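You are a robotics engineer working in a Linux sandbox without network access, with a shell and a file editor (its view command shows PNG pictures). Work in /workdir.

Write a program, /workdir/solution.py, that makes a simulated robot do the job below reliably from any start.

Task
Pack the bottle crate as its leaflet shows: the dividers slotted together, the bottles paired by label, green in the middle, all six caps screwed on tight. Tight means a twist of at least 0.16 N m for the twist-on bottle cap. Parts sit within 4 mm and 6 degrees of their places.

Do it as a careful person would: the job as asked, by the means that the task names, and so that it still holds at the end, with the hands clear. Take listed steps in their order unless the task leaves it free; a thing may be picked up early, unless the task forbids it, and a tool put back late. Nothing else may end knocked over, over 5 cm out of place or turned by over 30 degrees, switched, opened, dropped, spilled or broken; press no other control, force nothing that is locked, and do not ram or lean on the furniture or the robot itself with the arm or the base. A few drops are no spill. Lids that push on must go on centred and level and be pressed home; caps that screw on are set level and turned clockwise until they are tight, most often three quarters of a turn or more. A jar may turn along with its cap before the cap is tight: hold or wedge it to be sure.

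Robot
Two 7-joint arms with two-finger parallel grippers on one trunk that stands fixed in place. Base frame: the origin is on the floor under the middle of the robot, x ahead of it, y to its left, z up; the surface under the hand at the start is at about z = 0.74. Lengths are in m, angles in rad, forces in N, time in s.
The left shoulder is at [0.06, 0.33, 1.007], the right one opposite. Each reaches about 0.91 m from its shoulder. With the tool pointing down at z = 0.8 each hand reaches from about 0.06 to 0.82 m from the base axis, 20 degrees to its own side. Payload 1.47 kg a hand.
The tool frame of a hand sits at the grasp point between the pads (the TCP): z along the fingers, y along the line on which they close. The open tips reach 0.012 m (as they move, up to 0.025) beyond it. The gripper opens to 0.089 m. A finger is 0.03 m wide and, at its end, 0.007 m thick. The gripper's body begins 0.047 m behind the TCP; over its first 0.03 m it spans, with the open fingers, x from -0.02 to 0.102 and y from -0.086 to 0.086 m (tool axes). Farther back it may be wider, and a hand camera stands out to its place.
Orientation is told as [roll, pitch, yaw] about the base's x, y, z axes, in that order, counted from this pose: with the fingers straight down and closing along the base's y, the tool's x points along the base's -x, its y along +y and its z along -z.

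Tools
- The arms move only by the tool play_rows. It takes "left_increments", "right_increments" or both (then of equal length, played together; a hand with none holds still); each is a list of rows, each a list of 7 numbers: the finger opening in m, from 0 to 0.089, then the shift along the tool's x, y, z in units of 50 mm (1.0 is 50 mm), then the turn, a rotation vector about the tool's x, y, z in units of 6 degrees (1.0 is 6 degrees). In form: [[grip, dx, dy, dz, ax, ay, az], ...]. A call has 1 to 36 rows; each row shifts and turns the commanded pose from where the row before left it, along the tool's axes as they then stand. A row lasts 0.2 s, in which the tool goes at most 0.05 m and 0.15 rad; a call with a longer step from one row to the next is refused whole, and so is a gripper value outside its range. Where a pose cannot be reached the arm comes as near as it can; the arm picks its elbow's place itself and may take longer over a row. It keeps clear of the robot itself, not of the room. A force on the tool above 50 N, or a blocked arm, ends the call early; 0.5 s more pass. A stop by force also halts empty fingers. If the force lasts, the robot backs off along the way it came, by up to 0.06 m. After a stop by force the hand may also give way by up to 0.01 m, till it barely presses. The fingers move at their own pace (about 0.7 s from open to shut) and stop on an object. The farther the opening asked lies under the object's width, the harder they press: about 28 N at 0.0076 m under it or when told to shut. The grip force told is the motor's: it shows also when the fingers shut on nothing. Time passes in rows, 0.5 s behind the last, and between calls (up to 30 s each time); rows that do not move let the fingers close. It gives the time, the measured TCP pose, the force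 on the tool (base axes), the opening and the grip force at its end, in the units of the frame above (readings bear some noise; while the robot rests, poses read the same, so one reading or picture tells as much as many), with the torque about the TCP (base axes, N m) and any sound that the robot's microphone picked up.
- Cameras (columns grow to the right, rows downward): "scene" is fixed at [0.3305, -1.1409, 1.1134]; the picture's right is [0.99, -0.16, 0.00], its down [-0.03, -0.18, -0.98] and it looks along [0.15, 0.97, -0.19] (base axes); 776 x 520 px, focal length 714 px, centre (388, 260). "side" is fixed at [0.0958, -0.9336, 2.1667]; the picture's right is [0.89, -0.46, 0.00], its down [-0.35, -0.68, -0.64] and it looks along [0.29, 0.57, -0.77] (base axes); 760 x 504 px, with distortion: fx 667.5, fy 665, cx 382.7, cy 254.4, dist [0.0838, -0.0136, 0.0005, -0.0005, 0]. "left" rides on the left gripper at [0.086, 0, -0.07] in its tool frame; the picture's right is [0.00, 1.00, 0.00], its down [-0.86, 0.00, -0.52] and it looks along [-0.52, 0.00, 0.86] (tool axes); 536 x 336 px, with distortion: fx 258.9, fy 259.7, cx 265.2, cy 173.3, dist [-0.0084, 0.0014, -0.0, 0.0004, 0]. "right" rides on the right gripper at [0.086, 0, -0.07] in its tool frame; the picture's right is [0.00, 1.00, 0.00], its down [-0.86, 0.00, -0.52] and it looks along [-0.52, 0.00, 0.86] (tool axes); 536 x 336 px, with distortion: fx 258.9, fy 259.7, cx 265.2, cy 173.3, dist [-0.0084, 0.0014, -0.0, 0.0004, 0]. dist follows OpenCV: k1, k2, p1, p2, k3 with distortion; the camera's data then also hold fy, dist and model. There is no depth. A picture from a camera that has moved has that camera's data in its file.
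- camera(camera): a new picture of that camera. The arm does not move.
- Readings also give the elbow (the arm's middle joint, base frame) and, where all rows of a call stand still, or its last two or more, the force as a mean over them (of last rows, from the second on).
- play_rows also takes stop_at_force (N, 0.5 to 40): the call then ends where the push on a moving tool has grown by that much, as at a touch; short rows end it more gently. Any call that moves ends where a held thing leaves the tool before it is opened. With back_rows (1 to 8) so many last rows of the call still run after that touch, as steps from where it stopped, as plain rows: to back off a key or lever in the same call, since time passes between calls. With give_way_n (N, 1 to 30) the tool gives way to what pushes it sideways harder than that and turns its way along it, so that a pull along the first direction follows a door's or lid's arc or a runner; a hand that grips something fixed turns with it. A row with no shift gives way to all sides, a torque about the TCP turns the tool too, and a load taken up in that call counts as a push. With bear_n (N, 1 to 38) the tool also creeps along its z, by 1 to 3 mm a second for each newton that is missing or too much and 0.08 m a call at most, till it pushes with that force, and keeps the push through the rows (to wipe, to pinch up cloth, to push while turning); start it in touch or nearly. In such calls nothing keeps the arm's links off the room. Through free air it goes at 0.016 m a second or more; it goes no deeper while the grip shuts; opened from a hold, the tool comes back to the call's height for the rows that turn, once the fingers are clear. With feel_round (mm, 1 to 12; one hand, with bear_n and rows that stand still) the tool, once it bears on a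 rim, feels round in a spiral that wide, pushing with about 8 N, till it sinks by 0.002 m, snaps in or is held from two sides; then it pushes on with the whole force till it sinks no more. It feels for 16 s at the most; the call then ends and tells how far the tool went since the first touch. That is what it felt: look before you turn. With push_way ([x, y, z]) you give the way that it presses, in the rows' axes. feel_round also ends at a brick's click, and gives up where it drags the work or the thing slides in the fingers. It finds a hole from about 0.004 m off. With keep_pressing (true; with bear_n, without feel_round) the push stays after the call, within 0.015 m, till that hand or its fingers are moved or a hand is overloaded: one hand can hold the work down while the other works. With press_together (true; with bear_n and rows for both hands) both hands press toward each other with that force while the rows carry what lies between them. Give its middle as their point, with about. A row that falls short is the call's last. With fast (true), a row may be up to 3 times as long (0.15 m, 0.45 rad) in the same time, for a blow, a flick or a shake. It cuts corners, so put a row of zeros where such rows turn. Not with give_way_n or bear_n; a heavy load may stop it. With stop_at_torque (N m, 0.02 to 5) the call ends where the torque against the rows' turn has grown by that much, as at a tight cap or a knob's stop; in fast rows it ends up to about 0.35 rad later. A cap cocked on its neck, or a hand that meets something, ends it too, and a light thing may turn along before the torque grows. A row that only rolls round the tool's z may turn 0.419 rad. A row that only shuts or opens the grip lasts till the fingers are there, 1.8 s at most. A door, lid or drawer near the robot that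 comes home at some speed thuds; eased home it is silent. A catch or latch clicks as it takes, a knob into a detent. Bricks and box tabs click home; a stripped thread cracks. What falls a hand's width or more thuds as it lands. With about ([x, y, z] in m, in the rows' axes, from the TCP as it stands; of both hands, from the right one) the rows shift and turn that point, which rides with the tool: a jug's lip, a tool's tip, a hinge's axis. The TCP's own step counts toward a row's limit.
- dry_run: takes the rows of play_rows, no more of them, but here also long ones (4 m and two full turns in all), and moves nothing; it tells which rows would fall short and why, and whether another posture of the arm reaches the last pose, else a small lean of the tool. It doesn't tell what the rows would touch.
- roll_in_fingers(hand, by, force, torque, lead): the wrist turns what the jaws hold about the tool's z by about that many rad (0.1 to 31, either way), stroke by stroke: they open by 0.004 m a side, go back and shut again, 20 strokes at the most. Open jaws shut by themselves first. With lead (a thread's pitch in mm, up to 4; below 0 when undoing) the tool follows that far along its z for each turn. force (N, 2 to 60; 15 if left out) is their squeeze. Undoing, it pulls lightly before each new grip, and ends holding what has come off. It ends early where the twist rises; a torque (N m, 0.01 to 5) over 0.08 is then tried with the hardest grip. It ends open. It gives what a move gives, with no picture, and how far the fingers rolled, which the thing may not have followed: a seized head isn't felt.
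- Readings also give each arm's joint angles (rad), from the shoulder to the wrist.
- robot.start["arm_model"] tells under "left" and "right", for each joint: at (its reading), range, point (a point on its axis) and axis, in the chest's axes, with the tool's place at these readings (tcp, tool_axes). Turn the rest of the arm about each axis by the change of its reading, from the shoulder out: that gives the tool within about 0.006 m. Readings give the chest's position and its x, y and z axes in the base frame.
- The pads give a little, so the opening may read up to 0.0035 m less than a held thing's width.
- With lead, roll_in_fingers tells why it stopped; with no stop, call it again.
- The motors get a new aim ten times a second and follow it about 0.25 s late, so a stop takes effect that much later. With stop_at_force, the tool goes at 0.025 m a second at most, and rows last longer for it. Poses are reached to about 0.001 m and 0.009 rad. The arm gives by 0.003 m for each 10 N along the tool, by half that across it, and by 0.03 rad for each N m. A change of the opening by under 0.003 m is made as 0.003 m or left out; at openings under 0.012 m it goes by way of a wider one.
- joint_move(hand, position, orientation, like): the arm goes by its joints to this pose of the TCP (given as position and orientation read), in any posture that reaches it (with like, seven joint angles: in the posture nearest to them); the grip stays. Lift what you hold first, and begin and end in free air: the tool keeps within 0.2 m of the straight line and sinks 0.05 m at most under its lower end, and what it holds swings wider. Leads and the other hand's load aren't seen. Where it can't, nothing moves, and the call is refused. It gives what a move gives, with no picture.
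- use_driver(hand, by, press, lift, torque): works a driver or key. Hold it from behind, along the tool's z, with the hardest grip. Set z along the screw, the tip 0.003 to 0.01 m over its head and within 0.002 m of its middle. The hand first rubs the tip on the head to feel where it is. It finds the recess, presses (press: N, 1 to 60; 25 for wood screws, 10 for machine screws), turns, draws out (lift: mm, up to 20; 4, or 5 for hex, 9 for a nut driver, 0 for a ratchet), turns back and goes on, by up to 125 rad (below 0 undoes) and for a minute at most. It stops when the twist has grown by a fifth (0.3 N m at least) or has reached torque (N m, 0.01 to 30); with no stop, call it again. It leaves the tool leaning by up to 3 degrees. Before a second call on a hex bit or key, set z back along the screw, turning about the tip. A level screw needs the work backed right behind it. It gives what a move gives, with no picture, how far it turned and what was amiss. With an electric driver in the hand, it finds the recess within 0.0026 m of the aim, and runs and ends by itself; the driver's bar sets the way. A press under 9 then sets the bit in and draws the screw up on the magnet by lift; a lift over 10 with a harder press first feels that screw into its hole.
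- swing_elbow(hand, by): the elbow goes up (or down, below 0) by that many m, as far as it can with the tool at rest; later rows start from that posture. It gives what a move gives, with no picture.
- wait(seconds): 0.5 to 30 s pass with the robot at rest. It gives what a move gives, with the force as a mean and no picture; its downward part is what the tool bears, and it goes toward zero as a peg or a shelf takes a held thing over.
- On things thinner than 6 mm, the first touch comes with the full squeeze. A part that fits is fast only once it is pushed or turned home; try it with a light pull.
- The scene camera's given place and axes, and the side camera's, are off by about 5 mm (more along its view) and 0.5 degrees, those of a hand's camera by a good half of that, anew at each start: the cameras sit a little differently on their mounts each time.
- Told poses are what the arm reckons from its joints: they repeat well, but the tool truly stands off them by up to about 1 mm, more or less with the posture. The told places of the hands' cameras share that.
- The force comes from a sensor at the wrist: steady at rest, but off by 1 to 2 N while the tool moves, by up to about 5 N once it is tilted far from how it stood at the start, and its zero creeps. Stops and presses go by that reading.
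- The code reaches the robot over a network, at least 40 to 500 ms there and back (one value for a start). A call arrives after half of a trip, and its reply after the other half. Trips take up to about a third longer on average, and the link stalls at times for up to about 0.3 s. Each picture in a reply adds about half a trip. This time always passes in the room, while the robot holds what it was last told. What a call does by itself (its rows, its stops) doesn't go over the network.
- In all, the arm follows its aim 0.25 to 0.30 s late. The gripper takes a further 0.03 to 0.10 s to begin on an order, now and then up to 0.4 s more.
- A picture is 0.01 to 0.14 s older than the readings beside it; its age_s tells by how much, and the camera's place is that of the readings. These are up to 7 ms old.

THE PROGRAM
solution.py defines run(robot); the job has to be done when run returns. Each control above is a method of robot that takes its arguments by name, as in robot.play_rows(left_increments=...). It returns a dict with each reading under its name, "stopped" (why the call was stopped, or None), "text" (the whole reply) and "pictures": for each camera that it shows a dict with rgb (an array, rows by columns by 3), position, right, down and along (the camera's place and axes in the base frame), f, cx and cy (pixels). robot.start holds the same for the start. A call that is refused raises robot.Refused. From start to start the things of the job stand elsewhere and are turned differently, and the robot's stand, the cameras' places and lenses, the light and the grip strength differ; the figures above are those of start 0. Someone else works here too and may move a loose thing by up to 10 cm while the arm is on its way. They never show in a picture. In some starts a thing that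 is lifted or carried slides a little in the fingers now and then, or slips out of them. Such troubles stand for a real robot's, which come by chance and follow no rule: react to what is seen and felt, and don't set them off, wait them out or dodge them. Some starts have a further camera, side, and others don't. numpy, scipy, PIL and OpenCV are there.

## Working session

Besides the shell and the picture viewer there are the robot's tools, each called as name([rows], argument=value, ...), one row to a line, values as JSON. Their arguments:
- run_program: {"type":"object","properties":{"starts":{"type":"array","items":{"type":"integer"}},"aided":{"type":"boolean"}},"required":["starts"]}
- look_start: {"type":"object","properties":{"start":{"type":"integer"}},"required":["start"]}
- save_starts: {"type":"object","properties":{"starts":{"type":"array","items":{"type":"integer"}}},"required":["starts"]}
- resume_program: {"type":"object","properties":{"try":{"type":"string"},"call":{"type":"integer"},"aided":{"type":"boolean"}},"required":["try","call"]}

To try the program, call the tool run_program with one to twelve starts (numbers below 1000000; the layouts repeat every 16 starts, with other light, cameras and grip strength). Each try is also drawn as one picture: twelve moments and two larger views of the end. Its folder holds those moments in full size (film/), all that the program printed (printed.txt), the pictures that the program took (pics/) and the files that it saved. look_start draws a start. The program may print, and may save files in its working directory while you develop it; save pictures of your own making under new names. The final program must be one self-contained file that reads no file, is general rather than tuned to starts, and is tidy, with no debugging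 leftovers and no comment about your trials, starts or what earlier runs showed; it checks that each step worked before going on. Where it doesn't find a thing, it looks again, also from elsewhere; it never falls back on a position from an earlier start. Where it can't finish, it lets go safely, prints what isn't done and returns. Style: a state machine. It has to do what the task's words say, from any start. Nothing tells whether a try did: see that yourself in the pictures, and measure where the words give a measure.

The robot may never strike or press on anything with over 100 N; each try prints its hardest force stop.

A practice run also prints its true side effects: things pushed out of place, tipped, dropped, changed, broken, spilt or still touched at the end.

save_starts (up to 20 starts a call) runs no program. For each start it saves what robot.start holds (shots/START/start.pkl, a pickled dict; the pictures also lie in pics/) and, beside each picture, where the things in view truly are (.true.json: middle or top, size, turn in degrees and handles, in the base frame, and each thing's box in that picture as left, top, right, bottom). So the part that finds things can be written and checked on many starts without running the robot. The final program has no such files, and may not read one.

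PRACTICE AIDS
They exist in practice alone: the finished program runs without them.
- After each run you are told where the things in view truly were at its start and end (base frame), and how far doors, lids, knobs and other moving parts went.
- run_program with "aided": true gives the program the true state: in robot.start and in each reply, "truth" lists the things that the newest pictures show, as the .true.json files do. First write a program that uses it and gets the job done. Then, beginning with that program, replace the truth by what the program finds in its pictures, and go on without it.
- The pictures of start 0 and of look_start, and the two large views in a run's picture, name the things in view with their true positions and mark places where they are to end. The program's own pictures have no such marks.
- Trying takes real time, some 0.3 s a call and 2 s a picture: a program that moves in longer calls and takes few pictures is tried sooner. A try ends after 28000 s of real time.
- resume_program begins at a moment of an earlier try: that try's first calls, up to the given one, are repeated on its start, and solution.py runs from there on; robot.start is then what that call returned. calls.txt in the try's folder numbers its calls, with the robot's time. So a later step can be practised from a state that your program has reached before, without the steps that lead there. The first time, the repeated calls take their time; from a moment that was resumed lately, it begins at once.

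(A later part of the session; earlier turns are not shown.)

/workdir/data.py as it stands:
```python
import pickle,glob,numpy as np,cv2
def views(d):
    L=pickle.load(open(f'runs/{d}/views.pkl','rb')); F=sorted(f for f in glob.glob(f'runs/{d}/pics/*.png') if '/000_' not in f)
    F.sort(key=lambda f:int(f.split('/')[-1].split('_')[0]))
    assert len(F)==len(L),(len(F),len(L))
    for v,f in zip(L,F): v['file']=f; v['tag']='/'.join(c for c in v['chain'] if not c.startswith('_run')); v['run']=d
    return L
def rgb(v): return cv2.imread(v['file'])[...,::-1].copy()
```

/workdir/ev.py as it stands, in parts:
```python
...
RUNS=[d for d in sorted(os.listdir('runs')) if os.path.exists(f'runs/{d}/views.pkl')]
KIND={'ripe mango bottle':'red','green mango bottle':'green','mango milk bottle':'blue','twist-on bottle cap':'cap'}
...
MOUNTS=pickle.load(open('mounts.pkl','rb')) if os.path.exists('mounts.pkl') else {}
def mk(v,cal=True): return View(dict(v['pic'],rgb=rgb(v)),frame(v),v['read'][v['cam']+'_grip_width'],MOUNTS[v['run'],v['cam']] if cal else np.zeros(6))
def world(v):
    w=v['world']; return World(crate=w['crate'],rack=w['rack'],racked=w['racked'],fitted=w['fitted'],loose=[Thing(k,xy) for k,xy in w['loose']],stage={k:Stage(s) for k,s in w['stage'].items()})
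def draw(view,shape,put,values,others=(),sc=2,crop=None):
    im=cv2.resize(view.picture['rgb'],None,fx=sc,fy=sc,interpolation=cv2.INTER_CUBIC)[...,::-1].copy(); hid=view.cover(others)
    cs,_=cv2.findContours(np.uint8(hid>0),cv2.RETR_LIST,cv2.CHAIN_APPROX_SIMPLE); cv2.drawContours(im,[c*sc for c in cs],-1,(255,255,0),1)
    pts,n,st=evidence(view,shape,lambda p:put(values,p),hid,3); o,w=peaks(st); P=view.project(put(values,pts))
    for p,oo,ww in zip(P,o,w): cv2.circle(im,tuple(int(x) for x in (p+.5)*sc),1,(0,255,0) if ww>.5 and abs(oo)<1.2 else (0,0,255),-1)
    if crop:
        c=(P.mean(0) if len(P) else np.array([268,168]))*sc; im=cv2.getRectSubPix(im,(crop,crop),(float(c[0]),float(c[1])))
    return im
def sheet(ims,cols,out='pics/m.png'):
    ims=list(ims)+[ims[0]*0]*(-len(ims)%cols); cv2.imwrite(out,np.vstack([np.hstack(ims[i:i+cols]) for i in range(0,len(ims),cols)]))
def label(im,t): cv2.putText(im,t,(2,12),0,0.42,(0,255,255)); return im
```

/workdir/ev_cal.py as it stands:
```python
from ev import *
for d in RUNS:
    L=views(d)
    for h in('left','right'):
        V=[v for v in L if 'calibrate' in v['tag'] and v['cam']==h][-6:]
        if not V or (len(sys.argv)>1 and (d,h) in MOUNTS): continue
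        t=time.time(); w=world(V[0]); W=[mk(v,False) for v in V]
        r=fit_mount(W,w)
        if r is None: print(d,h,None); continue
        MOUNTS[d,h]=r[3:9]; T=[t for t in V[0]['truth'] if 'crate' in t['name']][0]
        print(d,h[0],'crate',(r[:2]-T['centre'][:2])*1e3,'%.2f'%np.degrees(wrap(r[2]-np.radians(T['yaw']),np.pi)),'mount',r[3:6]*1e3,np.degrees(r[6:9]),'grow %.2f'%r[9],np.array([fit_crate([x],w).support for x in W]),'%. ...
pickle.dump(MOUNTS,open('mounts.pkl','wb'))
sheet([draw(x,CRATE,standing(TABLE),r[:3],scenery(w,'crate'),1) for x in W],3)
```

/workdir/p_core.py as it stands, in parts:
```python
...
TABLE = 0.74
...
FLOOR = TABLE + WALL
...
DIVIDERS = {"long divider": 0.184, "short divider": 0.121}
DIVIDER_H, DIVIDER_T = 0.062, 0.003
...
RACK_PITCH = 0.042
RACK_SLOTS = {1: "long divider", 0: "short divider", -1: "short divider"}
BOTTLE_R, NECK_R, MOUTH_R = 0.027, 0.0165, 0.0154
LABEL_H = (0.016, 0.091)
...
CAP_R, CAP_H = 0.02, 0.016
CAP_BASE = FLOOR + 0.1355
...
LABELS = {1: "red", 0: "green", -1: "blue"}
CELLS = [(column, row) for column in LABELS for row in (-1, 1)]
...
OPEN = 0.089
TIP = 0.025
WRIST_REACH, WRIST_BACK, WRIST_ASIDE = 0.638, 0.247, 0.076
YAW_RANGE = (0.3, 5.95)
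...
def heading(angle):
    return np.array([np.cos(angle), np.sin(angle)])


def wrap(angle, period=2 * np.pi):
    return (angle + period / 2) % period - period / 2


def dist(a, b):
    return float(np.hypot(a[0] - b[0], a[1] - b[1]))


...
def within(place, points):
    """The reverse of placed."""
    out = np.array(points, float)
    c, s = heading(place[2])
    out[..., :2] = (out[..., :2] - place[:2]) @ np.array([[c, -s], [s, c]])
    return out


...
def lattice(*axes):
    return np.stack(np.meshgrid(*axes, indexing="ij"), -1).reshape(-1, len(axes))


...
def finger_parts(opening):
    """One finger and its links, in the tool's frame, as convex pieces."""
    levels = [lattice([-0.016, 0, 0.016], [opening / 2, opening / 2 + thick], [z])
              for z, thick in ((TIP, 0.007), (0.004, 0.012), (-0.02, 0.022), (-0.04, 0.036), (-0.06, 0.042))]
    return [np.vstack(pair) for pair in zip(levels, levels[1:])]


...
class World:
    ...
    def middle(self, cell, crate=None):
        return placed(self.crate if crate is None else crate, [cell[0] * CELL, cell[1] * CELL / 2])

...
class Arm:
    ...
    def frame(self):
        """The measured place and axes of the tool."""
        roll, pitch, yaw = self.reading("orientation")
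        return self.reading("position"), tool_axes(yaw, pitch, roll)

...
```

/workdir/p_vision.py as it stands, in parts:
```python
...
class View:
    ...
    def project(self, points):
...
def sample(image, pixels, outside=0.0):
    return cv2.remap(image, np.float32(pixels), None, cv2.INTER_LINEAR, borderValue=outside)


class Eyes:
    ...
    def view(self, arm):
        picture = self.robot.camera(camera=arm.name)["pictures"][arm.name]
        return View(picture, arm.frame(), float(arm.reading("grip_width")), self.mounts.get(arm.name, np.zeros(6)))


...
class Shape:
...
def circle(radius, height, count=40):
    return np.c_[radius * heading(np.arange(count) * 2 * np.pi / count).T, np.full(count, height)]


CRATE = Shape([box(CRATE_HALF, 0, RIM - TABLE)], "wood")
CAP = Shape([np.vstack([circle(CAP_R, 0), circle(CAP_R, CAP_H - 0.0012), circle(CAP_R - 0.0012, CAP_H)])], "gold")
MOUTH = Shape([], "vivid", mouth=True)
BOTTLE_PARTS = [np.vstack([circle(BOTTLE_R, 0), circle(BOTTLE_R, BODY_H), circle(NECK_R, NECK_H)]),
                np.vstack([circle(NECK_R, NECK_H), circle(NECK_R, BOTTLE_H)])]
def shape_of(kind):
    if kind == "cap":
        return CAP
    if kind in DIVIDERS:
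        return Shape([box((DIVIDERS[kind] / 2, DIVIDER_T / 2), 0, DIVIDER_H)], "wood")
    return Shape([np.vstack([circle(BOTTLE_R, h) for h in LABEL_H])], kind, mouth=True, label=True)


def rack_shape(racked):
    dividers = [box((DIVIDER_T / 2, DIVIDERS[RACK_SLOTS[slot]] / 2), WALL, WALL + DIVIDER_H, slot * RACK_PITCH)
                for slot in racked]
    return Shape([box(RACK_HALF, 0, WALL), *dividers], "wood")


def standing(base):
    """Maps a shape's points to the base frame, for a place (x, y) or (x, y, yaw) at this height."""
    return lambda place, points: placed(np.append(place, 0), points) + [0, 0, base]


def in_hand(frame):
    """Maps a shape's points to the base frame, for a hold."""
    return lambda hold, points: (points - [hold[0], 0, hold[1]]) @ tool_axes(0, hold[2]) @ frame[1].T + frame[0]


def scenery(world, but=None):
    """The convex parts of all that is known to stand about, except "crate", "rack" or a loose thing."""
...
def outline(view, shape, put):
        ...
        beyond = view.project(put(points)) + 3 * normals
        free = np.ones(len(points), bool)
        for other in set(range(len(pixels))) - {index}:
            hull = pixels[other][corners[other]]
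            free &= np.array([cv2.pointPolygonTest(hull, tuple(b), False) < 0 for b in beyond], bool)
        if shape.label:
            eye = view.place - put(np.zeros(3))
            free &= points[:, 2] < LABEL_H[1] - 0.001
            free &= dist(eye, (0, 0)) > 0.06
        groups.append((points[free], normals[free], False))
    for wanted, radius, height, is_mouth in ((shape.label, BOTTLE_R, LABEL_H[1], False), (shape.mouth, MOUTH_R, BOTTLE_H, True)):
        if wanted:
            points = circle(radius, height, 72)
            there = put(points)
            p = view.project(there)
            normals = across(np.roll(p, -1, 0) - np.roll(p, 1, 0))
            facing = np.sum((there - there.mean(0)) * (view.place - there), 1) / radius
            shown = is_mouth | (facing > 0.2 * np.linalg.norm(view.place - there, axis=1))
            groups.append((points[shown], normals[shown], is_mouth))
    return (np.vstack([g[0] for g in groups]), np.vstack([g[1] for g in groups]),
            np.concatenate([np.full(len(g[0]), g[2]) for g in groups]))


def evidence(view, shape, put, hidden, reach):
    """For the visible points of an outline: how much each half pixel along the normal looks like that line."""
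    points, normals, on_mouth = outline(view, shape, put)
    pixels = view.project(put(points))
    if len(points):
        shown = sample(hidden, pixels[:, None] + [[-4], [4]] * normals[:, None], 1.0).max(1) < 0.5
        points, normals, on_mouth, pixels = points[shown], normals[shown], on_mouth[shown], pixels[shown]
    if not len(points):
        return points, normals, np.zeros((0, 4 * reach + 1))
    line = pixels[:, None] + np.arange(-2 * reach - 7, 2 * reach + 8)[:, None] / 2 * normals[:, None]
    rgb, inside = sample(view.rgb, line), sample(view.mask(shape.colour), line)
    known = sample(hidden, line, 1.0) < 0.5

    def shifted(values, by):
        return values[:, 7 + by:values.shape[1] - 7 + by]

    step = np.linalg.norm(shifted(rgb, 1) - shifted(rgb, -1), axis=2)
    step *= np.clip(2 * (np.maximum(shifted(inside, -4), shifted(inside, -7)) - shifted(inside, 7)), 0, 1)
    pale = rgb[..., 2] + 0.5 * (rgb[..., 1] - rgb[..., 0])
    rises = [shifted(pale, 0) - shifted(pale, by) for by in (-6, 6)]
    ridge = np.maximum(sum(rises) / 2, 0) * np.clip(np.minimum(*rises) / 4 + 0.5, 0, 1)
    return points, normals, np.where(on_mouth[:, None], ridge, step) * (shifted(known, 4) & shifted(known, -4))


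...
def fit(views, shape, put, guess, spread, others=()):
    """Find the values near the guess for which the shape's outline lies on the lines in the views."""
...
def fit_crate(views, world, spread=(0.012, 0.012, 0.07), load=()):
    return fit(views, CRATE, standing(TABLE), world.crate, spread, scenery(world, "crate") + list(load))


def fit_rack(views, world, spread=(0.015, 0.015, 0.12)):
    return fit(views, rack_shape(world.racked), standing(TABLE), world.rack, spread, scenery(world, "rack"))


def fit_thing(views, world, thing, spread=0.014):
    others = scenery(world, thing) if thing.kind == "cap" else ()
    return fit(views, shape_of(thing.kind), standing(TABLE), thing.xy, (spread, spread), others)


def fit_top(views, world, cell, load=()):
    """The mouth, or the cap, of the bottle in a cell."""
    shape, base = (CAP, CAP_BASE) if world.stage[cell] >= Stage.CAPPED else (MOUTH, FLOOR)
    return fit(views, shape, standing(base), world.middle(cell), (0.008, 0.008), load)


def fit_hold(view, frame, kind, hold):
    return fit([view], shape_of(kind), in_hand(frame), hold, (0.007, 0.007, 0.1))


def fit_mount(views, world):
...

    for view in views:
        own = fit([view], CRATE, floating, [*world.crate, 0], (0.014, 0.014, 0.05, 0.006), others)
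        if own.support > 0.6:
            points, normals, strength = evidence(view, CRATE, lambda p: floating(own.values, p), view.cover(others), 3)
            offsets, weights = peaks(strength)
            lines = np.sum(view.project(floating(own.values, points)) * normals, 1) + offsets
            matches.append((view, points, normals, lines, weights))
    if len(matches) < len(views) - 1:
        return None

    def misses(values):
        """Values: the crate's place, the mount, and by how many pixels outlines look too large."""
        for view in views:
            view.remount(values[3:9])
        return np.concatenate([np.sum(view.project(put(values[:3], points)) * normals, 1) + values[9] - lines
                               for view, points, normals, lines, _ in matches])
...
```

View /workdir/pics/m.png

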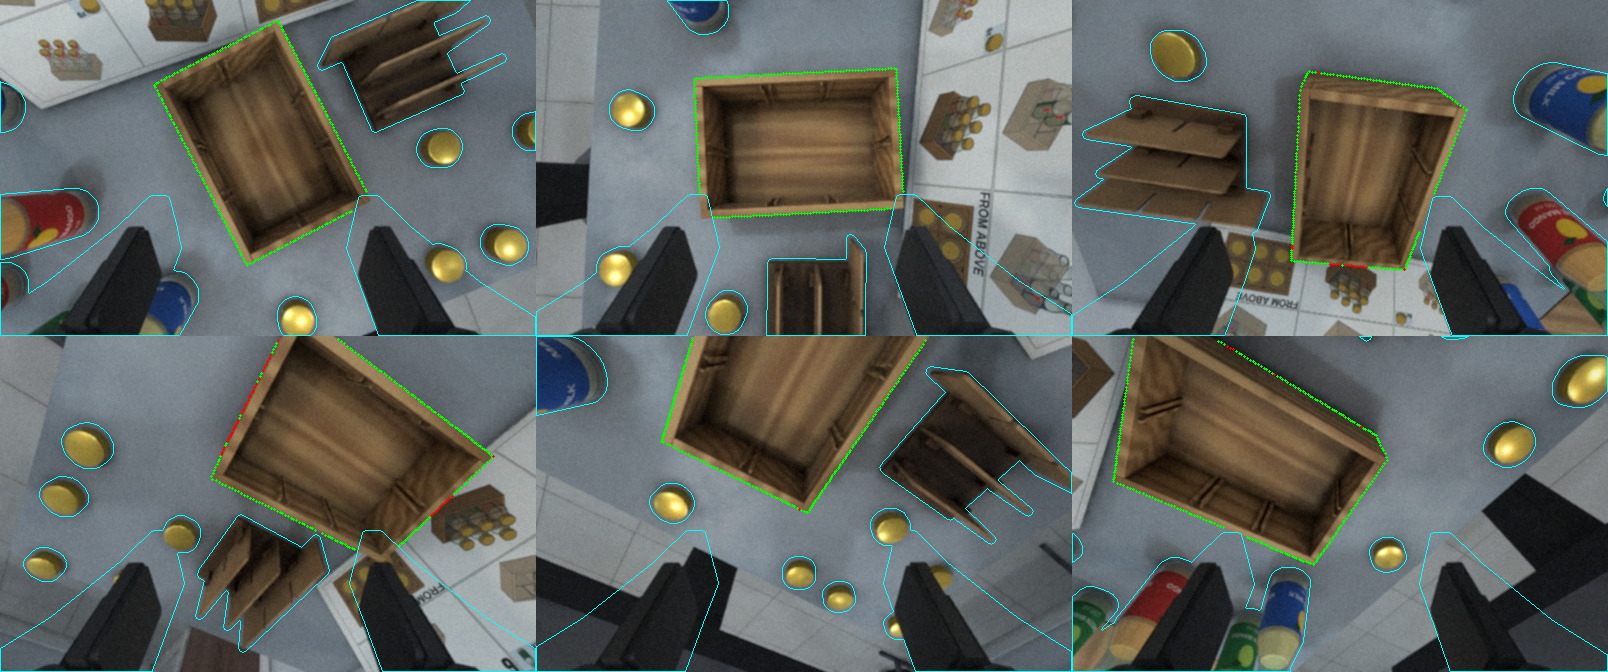

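```bash
cd /workdir
python3 - <<'E'
s=open('/workdir/p_core.py').read()
s=s.replace('''    levels = [lattice([-0.016, 0, 0.016], [opening / 2, opening / 2 + thick], [z])
              for z, thick in ((TIP, 0.007), (0.004, 0.012), (-0.02, 0.022), (-0.04, 0.036), (-0.06, 0.042))]''','''    tip = 0.025 - 0.013 * (max(opening, 0) / OPEN) ** 2.5
    levels = [lattice([-0.016, 0, 0.016], [opening / 2, opening / 2 + thick], [tip - back])
              for back, thick in ((0, 0.008), (0.017, 0.008), (0.034, 0.009), (0.042, 0.02), (0.07, 0.042))]''').replace("TIP = 0.025\n","")
open('/workdir/p_core.py','w').write(s)
s=open('/workdir/ev_cal.py').read()
s=s.replace("t=time.time(); w=world(V[0]);","t=time.time(); w=world(V[0]); V+=[v for v in L[:4] if v['cam']==h];")
open('/workdir/ev_cal.py','w').write(s)
E
sed -i 's/len(matches) < len(views) - 1/len(matches) < len(views) - 2/' p_vision.py; python3 ev_cal.py | cut -c1-112
cat > ev_fit.py <<'E'
from ev import *
from collections import defaultdict
rng=np.random.default_rng(0); what=sys.argv[1]; R=defaultdict(list); bad=[]
def near(T,names,xy):
    c=[t for t in T if KIND.get(t['name'],t['name']) in names]; return min(c,key=lambda t:dist(t['centre'],xy)) if c else None
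def held(v,h):
    P,A=frame(v,h); t=min([t for t in v['truth'] if 'crate' not in t['name'] and (v['carried'] in(None,KIND.get(t['name'],t['name'])))],key=lambda t:np.linalg.norm(t['centre']-P)); k=KIND.get(t['name'],t['name'])
    _,p,y=v['read'][h+'_orientation']; H={'cap':.008}.get(k,.031 if 'div' in k else .074)
    return k,np.array([(P[:2]-t['centre'][:2])@heading(y),P[2]-t['centre'][2]+H,p])
def load(v):
    if v['read'][v['cam']+'_grasp_force']<5: return []
    k,h=held(v,v['cam']); return [in_hand(frame(v))(h,p) for p in (shape_of(k).parts if k=='cap' or 'div' in k else BOTTLE_PARTS)]
for d in RUNS[int(sys.argv[2]) if len(sys.argv)>2 else 0:]:
  for v in views(d):
    tag=v['tag']; T=v['truth']; w=world(v); P=frame(v)[0]; f=None; oth=()
    if not T: continue
    if what=='crate' and tag in('set_crate/home_in','fit_divider/home_in','fit_divider/look_down','place_bottle/home_in','inspect/look_down'):
        t=near(T,['bottle crate'],P)
        if not t: continue
        true=np.array([*t['centre'][:2],w.crate[2]+wrap(np.radians(t['yaw'])-w.crate[2],np.pi)]); x=mk(v); w.crate=true+rng.normal(0,[.002,.002,.015]); f=fit_crate([x],w,load=load(v)); sh,put,oth=CRATE,standing(TABLE),scenery(w,'crate')+load(v)
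    if what=='rack' and tag=='take_divider/look_down':
        D=sorted([t for t in T if 'divider' in t['name'] and dist(t['centre'],w.crate)>.06],key=lambda t:-t['centre'][0]); yaw=wrap(np.radians(D[0]['yaw'])+np.pi/2,np.pi)
        true=np.array([*(D[0]['centre'][:2]-w.racked[0]*RACK_PITCH*heading(yaw)),yaw]); w.rack=true+rng.normal(0,[.004,.004,.03]); x=mk(v); f=fit_rack([x],w); sh,put,oth=rack_shape(w.racked),standing(TABLE),scenery(w,'rack'); tag+=str(len(w.racked))
    if what in('cap','bottle') and tag.split('/')[-1:]!=['x'] and ('/take/home_in' in tag or tag.endswith('/take')):
        th=min([t for t in w.loose],key=lambda t:dist(t.xy,P))
        if (th.kind=='cap')!=(what=='cap'): continue
        t=near(T,[th.kind],th.xy); true=np.array(t['centre'][:2]) if t and dist(t['centre'],th.xy)<.01 else th.xy
        th.xy=true+rng.normal(0,.004 if 'home' in tag else .001,2); x=mk(v); f=fit_thing([x],w,th,.014 if 'home' in tag else .006); sh,put=shape_of(th.kind),standing(TABLE); tag=tag.split('/take')[-1]+th.kind; oth=scenery(w,th) if what=='cap' else ()
    if what in('mouth','top') and tag in({'mouth':('start_cap/home_in','place_bottle'),'top':('tighten_cap/home_in','tighten_cap','inspect/look_down')}[what]):
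        cell=min(CELLS,key=lambda c:dist(w.middle(c),P)); t=near(T,['cap'] if what=='top' else ['red','green','blue'],w.middle(cell))
        if not t or dist(t['centre'],w.middle(cell))>.02: continue
        true=np.array(t['centre'][:2]); x=mk(v); oth=load(v); f=fit_top([x],w,cell,oth); sh,put=(CAP,standing(CAP_BASE)) if what=='top' else (MOUTH,standing(FLOOR)); tag+=' '+LABELS[cell[0]]
    if what=='hold' and tag in('fit_divider/see_hold','place_bottle/home_in','start_cap/home_in'):
        h='left' if 'bottle' in tag else 'right'; k,true=held(v,h); x=mk(v); f=fit_hold(x,frame(v,h),k,true+rng.normal(0,[.002,.002,.02])); sh,put=shape_of(k),in_hand(frame(v,h)); tag=k
    if f is None: continue
    e=(f.values-true)*[1e3,1e3,57.3][:len(true)]
    if len(e)==2: e=within((0,0,v['read'][v['cam']+'_orientation'][2]),e)
    R[tag].append([*e,f.support,f.doubt[:2].max()*1e3])
    bad.append((np.hypot(*e[:2])+2*(1-f.support),label(draw(x,sh,put,f.values,oth,*((1,400) if what in('crate',) else (2,400) if what in('rack','hold') else (3,400))),f"{d[4:]} {v['n']} {e} {f.support:.2f}")))
for k in sorted(R):
    a=np.array(R[k]); print(k.ljust(28),len(a),'mean',a[:,:-2].mean(0),'sd',a[:,:-2].std(0),'max',np.abs(a[:,:-2]).max(0),'support',np.percentile(a[:,-2],[0,10,50]),'doubt %.2f'%a[:,-1].max())
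bad.sort(key=lambda b:-b[0]); sheet([b[1] for b in bad[:4]],4,f'pics/e_{what}.png')
E
for w in crate rack cap bottle mouth top hold; do echo "- $w"; python3 ev_fit.py $w; done; python3 -c "
import cv2,numpy as np
cv2.imwrite('pics/m.png',np.vstack([cv2.imread(f'pics/e_{w}.png') for w in('rack','bottle','hold')]))"
```

```text
012_start2 l crate [-0.8  -1.79] -0.07 mount [ 1.17 -0.88 -3.31] [-0.14 -0.08 -0.07] grow -0.14 [0.98 0.98 0.97 
012_start2 r crate [-0.02 -0.55] -0.01 mount [ 2.7  -0.11 -1.35] [-0.07  0.06 -0.07] grow -0.19 [0.98 0.98 0.97 
013_start19 l crate [-0.25  0.41] 0.53 mount [-0.41 -0.23  1.31] [-0.16 -0.22 -0.1 ] grow -0.09 [0.98 0.98 0.98 
013_start19 r crate [ 0.34 -0.13] 0.48 mount [ 2.13  0.06 -1.97] [-0.19  0.2   0.05] grow -0.12 [0.98 0.98 0.97 
013_start21 l crate [0.6  0.42] -0.19 mount [-0.84 -0.33  1.91] [0.05 0.15 0.25] grow -0.27 [0.97 0.98 0.98 0.83
013_start21 r crate [ 0.71 -1.04] -0.13 mount [-1.3  -0.84 -1.08] [-0.25 -0.02 -0.3 ] grow -0.30 [0.98 0.98 0.98
013_start24 l crate [-0.17  0.34] 0.01 mount [-0.19  3.03 -1.86] [-0.16 -0.37 -0.11] grow -0.08 [0.98 0.98 0.98 
013_start24 r crate [-0.26  0.1 ] 0.26 mount [ 0.5  -0.47  1.15] [-0.11 -0.17 -0.19] grow -0.29 [0.98 0.98 0.97 
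013_start27 l crate [0.06 0.06] 0.18 mount [1.04 1.11 2.15] [ 0.   -0.07 -0.25] grow -0.14 [0.98 0.98 0.97 0.97 
013_start27 r crate [ 1.03 -0.85] 0.13 mount [ 2.02 -3.11 -2.36] [-0.01 -0.02  0.27] grow -0.12 [0.98 0.98 0.96 
013_start46 l crate [-0.28  0.67] -0.03 mount [-0.15  5.25 -0.11] [ 0.27 -0.65  0.49] grow -0.04 [0.98 0.98 0.98
013_start46 r crate [-0.53 -0.25] -0.10 mount [-3.16 -0.44 -2.19] [-0.07  0.06  0.28] grow -0.26 [0.98 0.97 0.98
013_start7 l crate [0.04 0.45] -0.18 mount [ 1.67 -0.17 -2.69] [ 0.07 -0.05 -0.11] grow 0.06 [0.97 0.98 0.98 0.9
013_start7 r crate [ 0.01 -0.27] -0.14 mount [-0.64  2.41  2.9 ] [-0.18  0.22  0.03] grow -0.28 [0.97 0.97 0.9  
- crate
fit_divider/home_in          21 mean [ 0.49 -0.48  0.02] sd [0.6  0.53 0.22] max [1.67 1.21 0.57] support [0.96 0.96 0.97] doubt 0.72
fit_divider/look_down        21 mean [ 0.24 -0.24  0.1 ] sd [0.55 0.57 0.15] max [1.54 1.29 0.4 ] support [0.97 0.97 0.98] doubt 0.11
inspect/look_down            22 mean [ 0.37 -0.02  0.02] sd [0.38 0.37 0.17] max [1.08 0.8  0.39] support [0.82 0.89 0.92] doubt 0.34
place_bottle/home_in         42 mean [-0.2   0.65 -0.06] sd [0.97 1.07 0.17] max [2.24 2.35 0.54] support [0.76 0.89 0.93] doubt 0.98
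set_crate/home_in            8 mean [ 0.17 -0.3  -0.09] sd [0.47 1.04 0.27] max [0.71 2.96 0.49] support [0.92 0.94 0.97] doubt 0.40
- rack
take_divider/look_down1      7 mean [5.43 0.37 0.07] sd [4.67 2.1  0.2 ] max [10.53  3.79  0.47] support [0.45 0.48 0.52] doubt 0.23
take_divider/look_down2      7 mean [ 1.24 -0.11 -0.04] sd [2.08 1.75 0.41] max [6.2  2.92 0.77] support [0.46 0.47 0.55] doubt 0.22
take_divider/look_down3      15 mean [0.48 0.3  0.06] sd [0.7  1.47 0.28] max [1.67 2.96 0.61] support [0.67 0.68 0.71] doubt 0.28
- cap
/home_incap                  49 mean [-0.78 -0.2 ] sd [0.59 0.61] max [1.85 1.66] support [0.65 0.7  0.76] doubt 0.32
cap                          49 mean [0.19 0.09] sd [0.66 0.62] max [2.01 1.61] support [0.   0.69 0.89] doubt 3.00
- bottle
/home_inblue                 15 mean [ 0.22 -0.31] sd [0.36 0.97] max [1.1  2.88] support [0.47 0.54 0.77] doubt 0.18
/home_ingreen                15 mean [ 0.28 -0.11] sd [0.39 0.71] max [0.85 1.44] support [0.48 0.61 0.9 ] doubt 0.17
/home_inred                  14 mean [ 0.03 -0.09] sd [0.37 0.85] max [0.7  2.01] support [0.55 0.68 0.92] doubt 0.16
blue                         15 mean [ 0.27 -0.17] sd [0.44 0.77] max [1.3  1.53] support [0.45 0.54 0.7 ] doubt 0.11
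green                        15 mean [ 0.37 -0.24] sd [0.51 0.73] max [1.09 1.72] support [0.42 0.56 0.73] doubt 0.10
red                          14 mean [ 0.28 -0.25] sd [0.43 0.92] max [0.94 2.01] support [0.44 0.46 0.74] doubt 0.11
- mouth
place_bottle blue            14 mean [ 0.38 -0.14] sd [0.47 0.8 ] max [1.08 1.69] support [0.53 0.62 0.89] doubt 0.21
place_bottle green           14 mean [ 0.21 -0.22] sd [0.3  0.68] max [0.71 1.4 ] support [0.94 0.94 0.94] doubt 0.14
place_bottle red             14 mean [ 0.22 -0.4 ] sd [0.36 1.04] max [1.05 3.1 ] support [0.94 0.94 0.94] doubt 0.14
start_cap/home_in blue       13 mean [-0.09 -0.06] sd [0.39 0.34] max [0.67 0.72] support [0.94 0.94 0.94] doubt 0.15
start_cap/home_in green      14 mean [ 0.17 -0.08] sd [0.4 0.5] max [0.79 0.94] support [0.94 0.94 0.94] doubt 0.15
start_cap/home_in red        14 mean [0.35 0.07] sd [0.56 0.38] max [1.2  0.75] support [0.86 0.9  0.93] doubt 0.18
- top
inspect/look_down blue       11 mean [-0.17  0.06] sd [0.61 0.35] max [1.28 0.61] support [0.53 0.57 0.67] doubt 0.22
inspect/look_down green      11 mean [-0.01  0.74] sd [0.24 0.3 ] max [0.54 1.45] support [0.72 0.78 0.82] doubt 0.19
tighten_cap blue             12 mean [0.05 0.11] sd [0.57 0.61] max [0.93 1.26] support [0.71 0.83 0.87] doubt 0.18
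tighten_cap green            12 mean [-0.02  0.15] sd [0.76 0.58] max [1.23 1.35] support [0.7  0.74 0.82] doubt 0.19
tighten_cap red              12 mean [0.17 0.07] sd [0.73 0.7 ] max [1.62 1.51] support [0.53 0.65 0.76] doubt 0.26
tighten_cap/home_in blue     13 mean [-0.13  0.03] sd [0.72 0.57] max [1.2  1.16] support [0.69 0.75 0.88] doubt 0.19
tighten_cap/home_in green    12 mean [-0.15  0.16] sd [0.7  0.71] max [1.26 1.75] support [0.62 0.74 0.81] doubt 0.20
tighten_cap/home_in red      12 mean [-0.08  0.05] sd [0.66 0.57] max [1.31 1.16] support [0.61 0.61 0.73] doubt 0.23
- hold
blue                         14 mean [-0.32 -0.14  0.79] sd [1.74 2.89 1.28] max [2.79 4.4  3.29] support [0.28 0.39 0.65] doubt 1.45
cap                          41 mean [-0.66 -0.24 -0.35] sd [0.65 0.74 0.93] max [2.2  2.38 3.09] support [0.54 0.66 0.81] doubt 1.01
green                        14 mean [-0.76  1.47  0.83] sd [1.11 2.66 1.74] max [2.51 4.84 3.77] support [0.31 0.37 0.62] doubt 1.60
long divider                 7 mean [ 0.33 -0.43 -0.02] sd [0.77 1.35 0.49] max [1.5  2.43 0.76] support [0.64 0.68 0.73] doubt 0.24
red                          14 mean [-1.29  1.1  -0.85] sd [1.26 1.53 1.64] max [3.1  3.95 3.64] support [0.4  0.44 0.62] doubt 1.77
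short divider                14 mean [ 0.3  -0.36 -0.04] sd [0.39 0.88 0.52] max [0.95 1.63 1.06] support [0.58 0.59 0.66] doubt 0.25
```

View /workdir/pics/m.png

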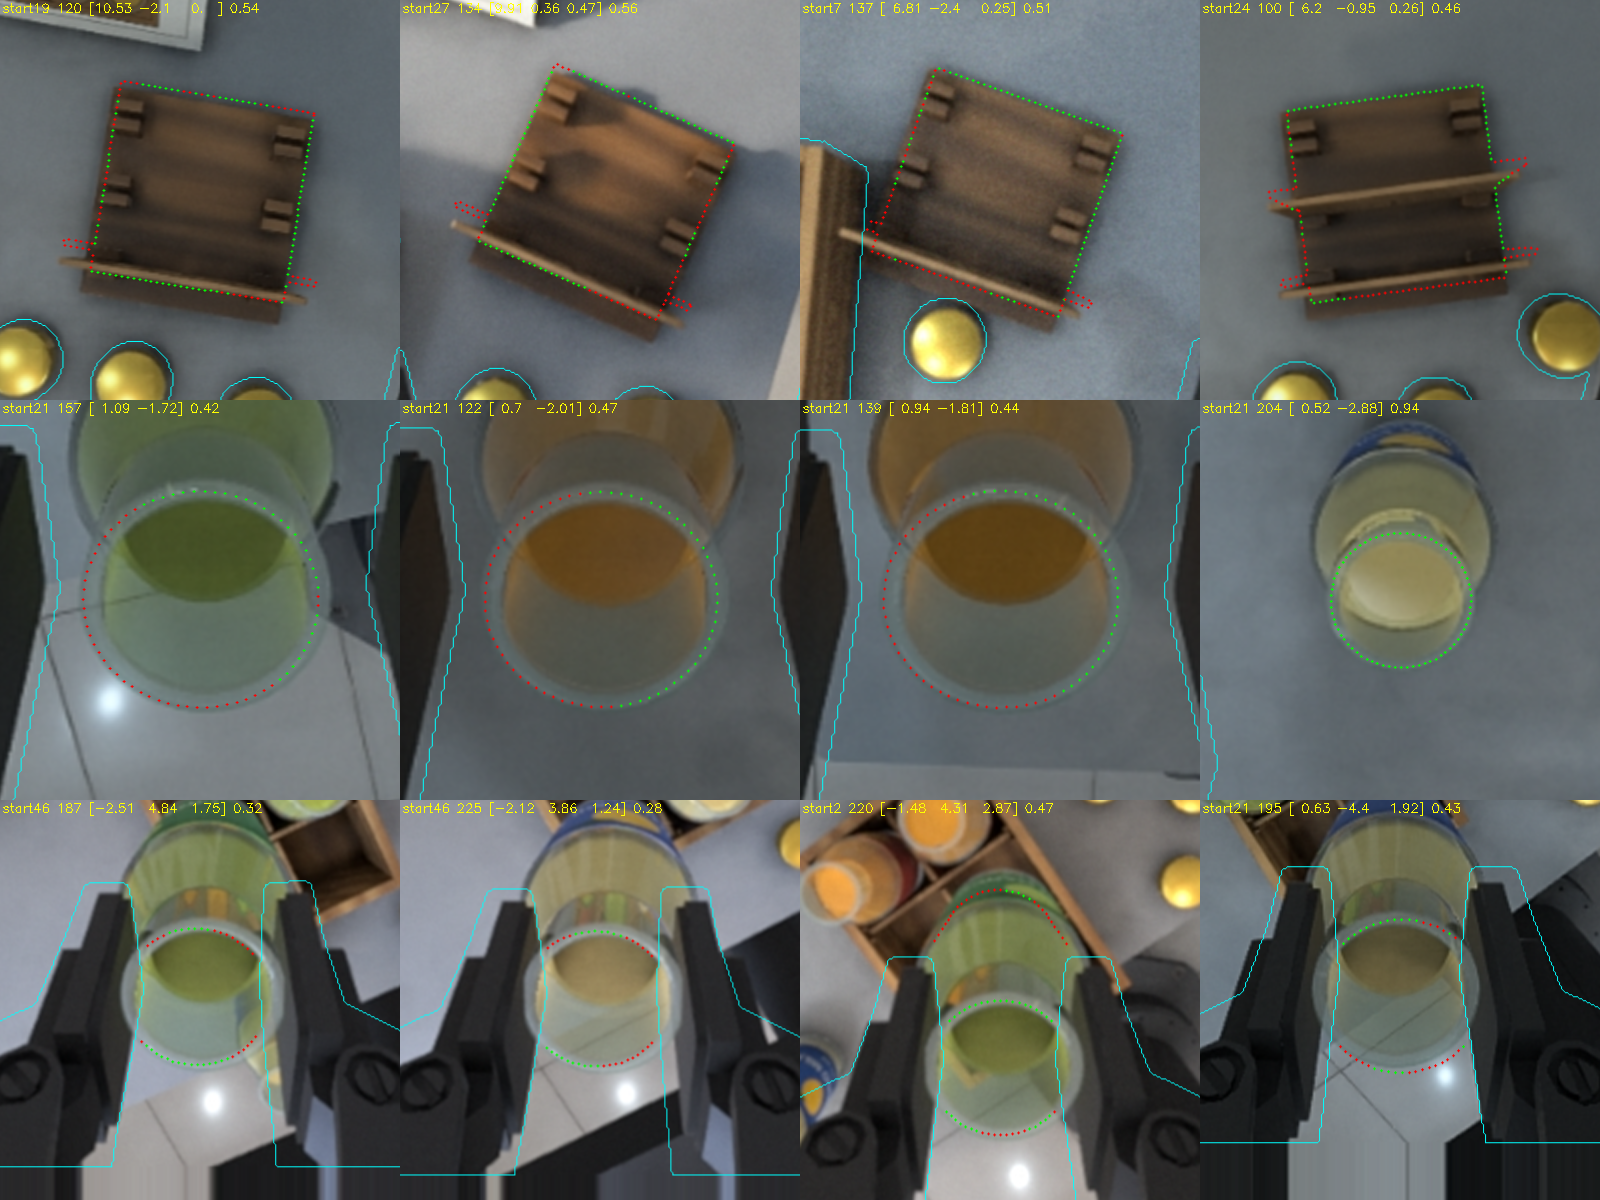

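```bash
cd /workdir && python3 - <<'E'
s=open('p_vision.py').read()
s=s.replace("np.arange(-2 * reach - 7, 2 * reach + 8)","np.arange(-2 * reach - 11, 2 * reach + 12)").replace("values[:, 7 + by:values.shape[1] - 7 + by]","values[:, 11 + by:values.shape[1] - 11 + by]")
s=s.replace('''    rises = [shifted(pale, 0) - shifted(pale, by) for by in (-6, 6)]
''','''    lip = min(LIP * view.picture["f"] / np.linalg.norm(put(points[-1]) - view.place), 7)
    pale = cv2.blur(pale, (int(lip / 2) * 2 + 1, 1))
    rises = [shifted(pale, 0) - shifted(pale, side * int(lip + 3.5)) for side in (-1, 1)]
''')
s=s.replace("facing > 0.2 *","facing > 0.08 *").replace("dist(eye, (0, 0)) > 0.06","dist(eye, (0, 0)) > 0.045")
open('p_vision.py','w').write(s)
s=open('p_core.py').read()
s=s.replace("BOTTLE_R, NECK_R, MOUTH_R = 0.027, 0.0165, 0.0154","BOTTLE_R, NECK_R, MOUTH_R, LIP = 0.027, 0.0165, 0.0154, 0.0025")
open('p_core.py','w').write(s)
E
cat > ev_dim.py <<'E'
from ev import *
from collections import defaultdict
R=defaultdict(list); ims=[]
for d in RUNS:
  for v in views(d):
    tag=v['tag']; w=world(v); P=frame(v)[0]
    if 'calibrate' in tag:
        x=mk(v); oth=scenery(w,'rack')+[standing(TABLE)(w.rack,p) for p in rack_shape(w.racked).parts[1:]]
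        def put(a,p): q=p.copy(); q[...,0]+=np.where(p[...,0]>0,a[0],-a[1]); q[...,1]+=np.where(p[...,1]>0,a[2],-a[3]); return standing(TABLE)(w.rack,q)
        f=fit([x],rack_shape([]),put,[0.002]*4,[.006]*4,oth); R['rack'].append(np.where(f.doubt<.0005,f.values,np.nan))
        for t in w.loose:
            if t.kind=='cap':
                def put(a,p): return standing(TABLE)(a[:2],p*[1+a[2]/CAP_R,1+a[2]/CAP_R,1])
                f=fit([x],CAP,put,[*t.xy,0],[.003]*3,scenery(w,t))
                if f.support>.7 and f.doubt.max()<.0004: R['cap far r'].append([f.values[2],(f.values[:2]-t.xy)@(t.xy-x.place[:2])/dist(t.xy,x.place)])
    if tag.endswith('/take') or tag.endswith('take/home_in'):
        x=mk(v); t=min(w.loose,key=lambda t:dist(t.xy,P)); r=CAP_R if t.kind=='cap' else MOUTH_R
        def put(a,p): return standing(TABLE)(a[:2],p*[1+a[2]/r,1+a[2]/r,1])
        f=fit([x],CAP if t.kind=='cap' else MOUTH,put,[*t.xy,0],[.003]*3); R[('cap' if t.kind=='cap' else 'mouth')+tag[-5:]].append([f.values[2],f.support/1e3])
    if tag=='fit_divider/see_hold':
        x=mk(v); k='short divider' if w.fitted else 'long divider'
        def put(a,p): return in_hand(frame(v,'right'))([a[0],a[1],0],p*[1+a[2]/DIVIDERS[k],1,1+a[3]/DIVIDER_H])
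        f=fit([x],shape_of(k),put,[.028*(w.fitted>0),.064,0,0],[.004]*4); R[k].append([*f.values[2:],f.support/1e3])
        if d in RUNS[:2] and w.fitted<2: ims.append(draw(x,shape_of(k),put,f.values,(),2,400))
for k in R: a=np.array(R[k])*1e3; print(k,len(a),np.nanmedian(a,0),np.nanstd(a,0))
# finger: mean picture rectified on the planes x=+0.015 (near edge) and y=w/2 (inner face)
acc=[0,0]; n=0
for d in RUNS:
  for v in views(d):
    if 'calibrate/look_down' in v['tag']:
        x=mk(v); P,A=frame(v); U,V=np.meshgrid((np.arange(400)-200)/8e3,0.022-np.arange(400)/8e3); o=v['read'][v['cam']+'_grip_width']/2
        for s in(1,-1):
            n+=1
            for i,X in enumerate((np.dstack([U*0+.015,s*(o+U),V]),np.dstack([U,s*o+U*0,V]))): acc[i]=acc[i]+sample(x.rgb,x.project(X@A.T+P))
for a in acc:
    im=np.uint8(np.clip((a/n/160)**.6*255,0,255))[...,::-1].copy()
    for u in range(0,400,40):
        for vv in range(16,400,40): cv2.circle(im,(u,vv),1,(0,0,255),-1); cv2.putText(im,str(round(22-vv/8)),(0,vv),0,.35,(0,255,255))
        cv2.putText(im,str((u-200)//8),(u,395),0,.35,(0,255,255))
    ims.append(im)
sheet(ims,3)
E
python3 ev_dim.py
```

```text
rack 84 [5.97 4.16 1.21 2.12] [0.91 0.8  0.8  0.79]
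cap far r 112 [-0.26  0.27] [0.25 0.97]
capme_in 49 [-1.32  0.75] [0.57 0.04]
cap/take 49 [-0.08  0.88] [0.12 0.15]
long divider 7 [ 0.3  -0.81  0.71] [0.74 0.6  0.04]
short divider 14 [0.31 0.06 0.64] [0.57 0.57 0.09]
mouthme_in 44 [-0.12  0.86] [0.31 0.14]
mouth/take 44 [-0.21  0.88] [0.08 0.17]
```

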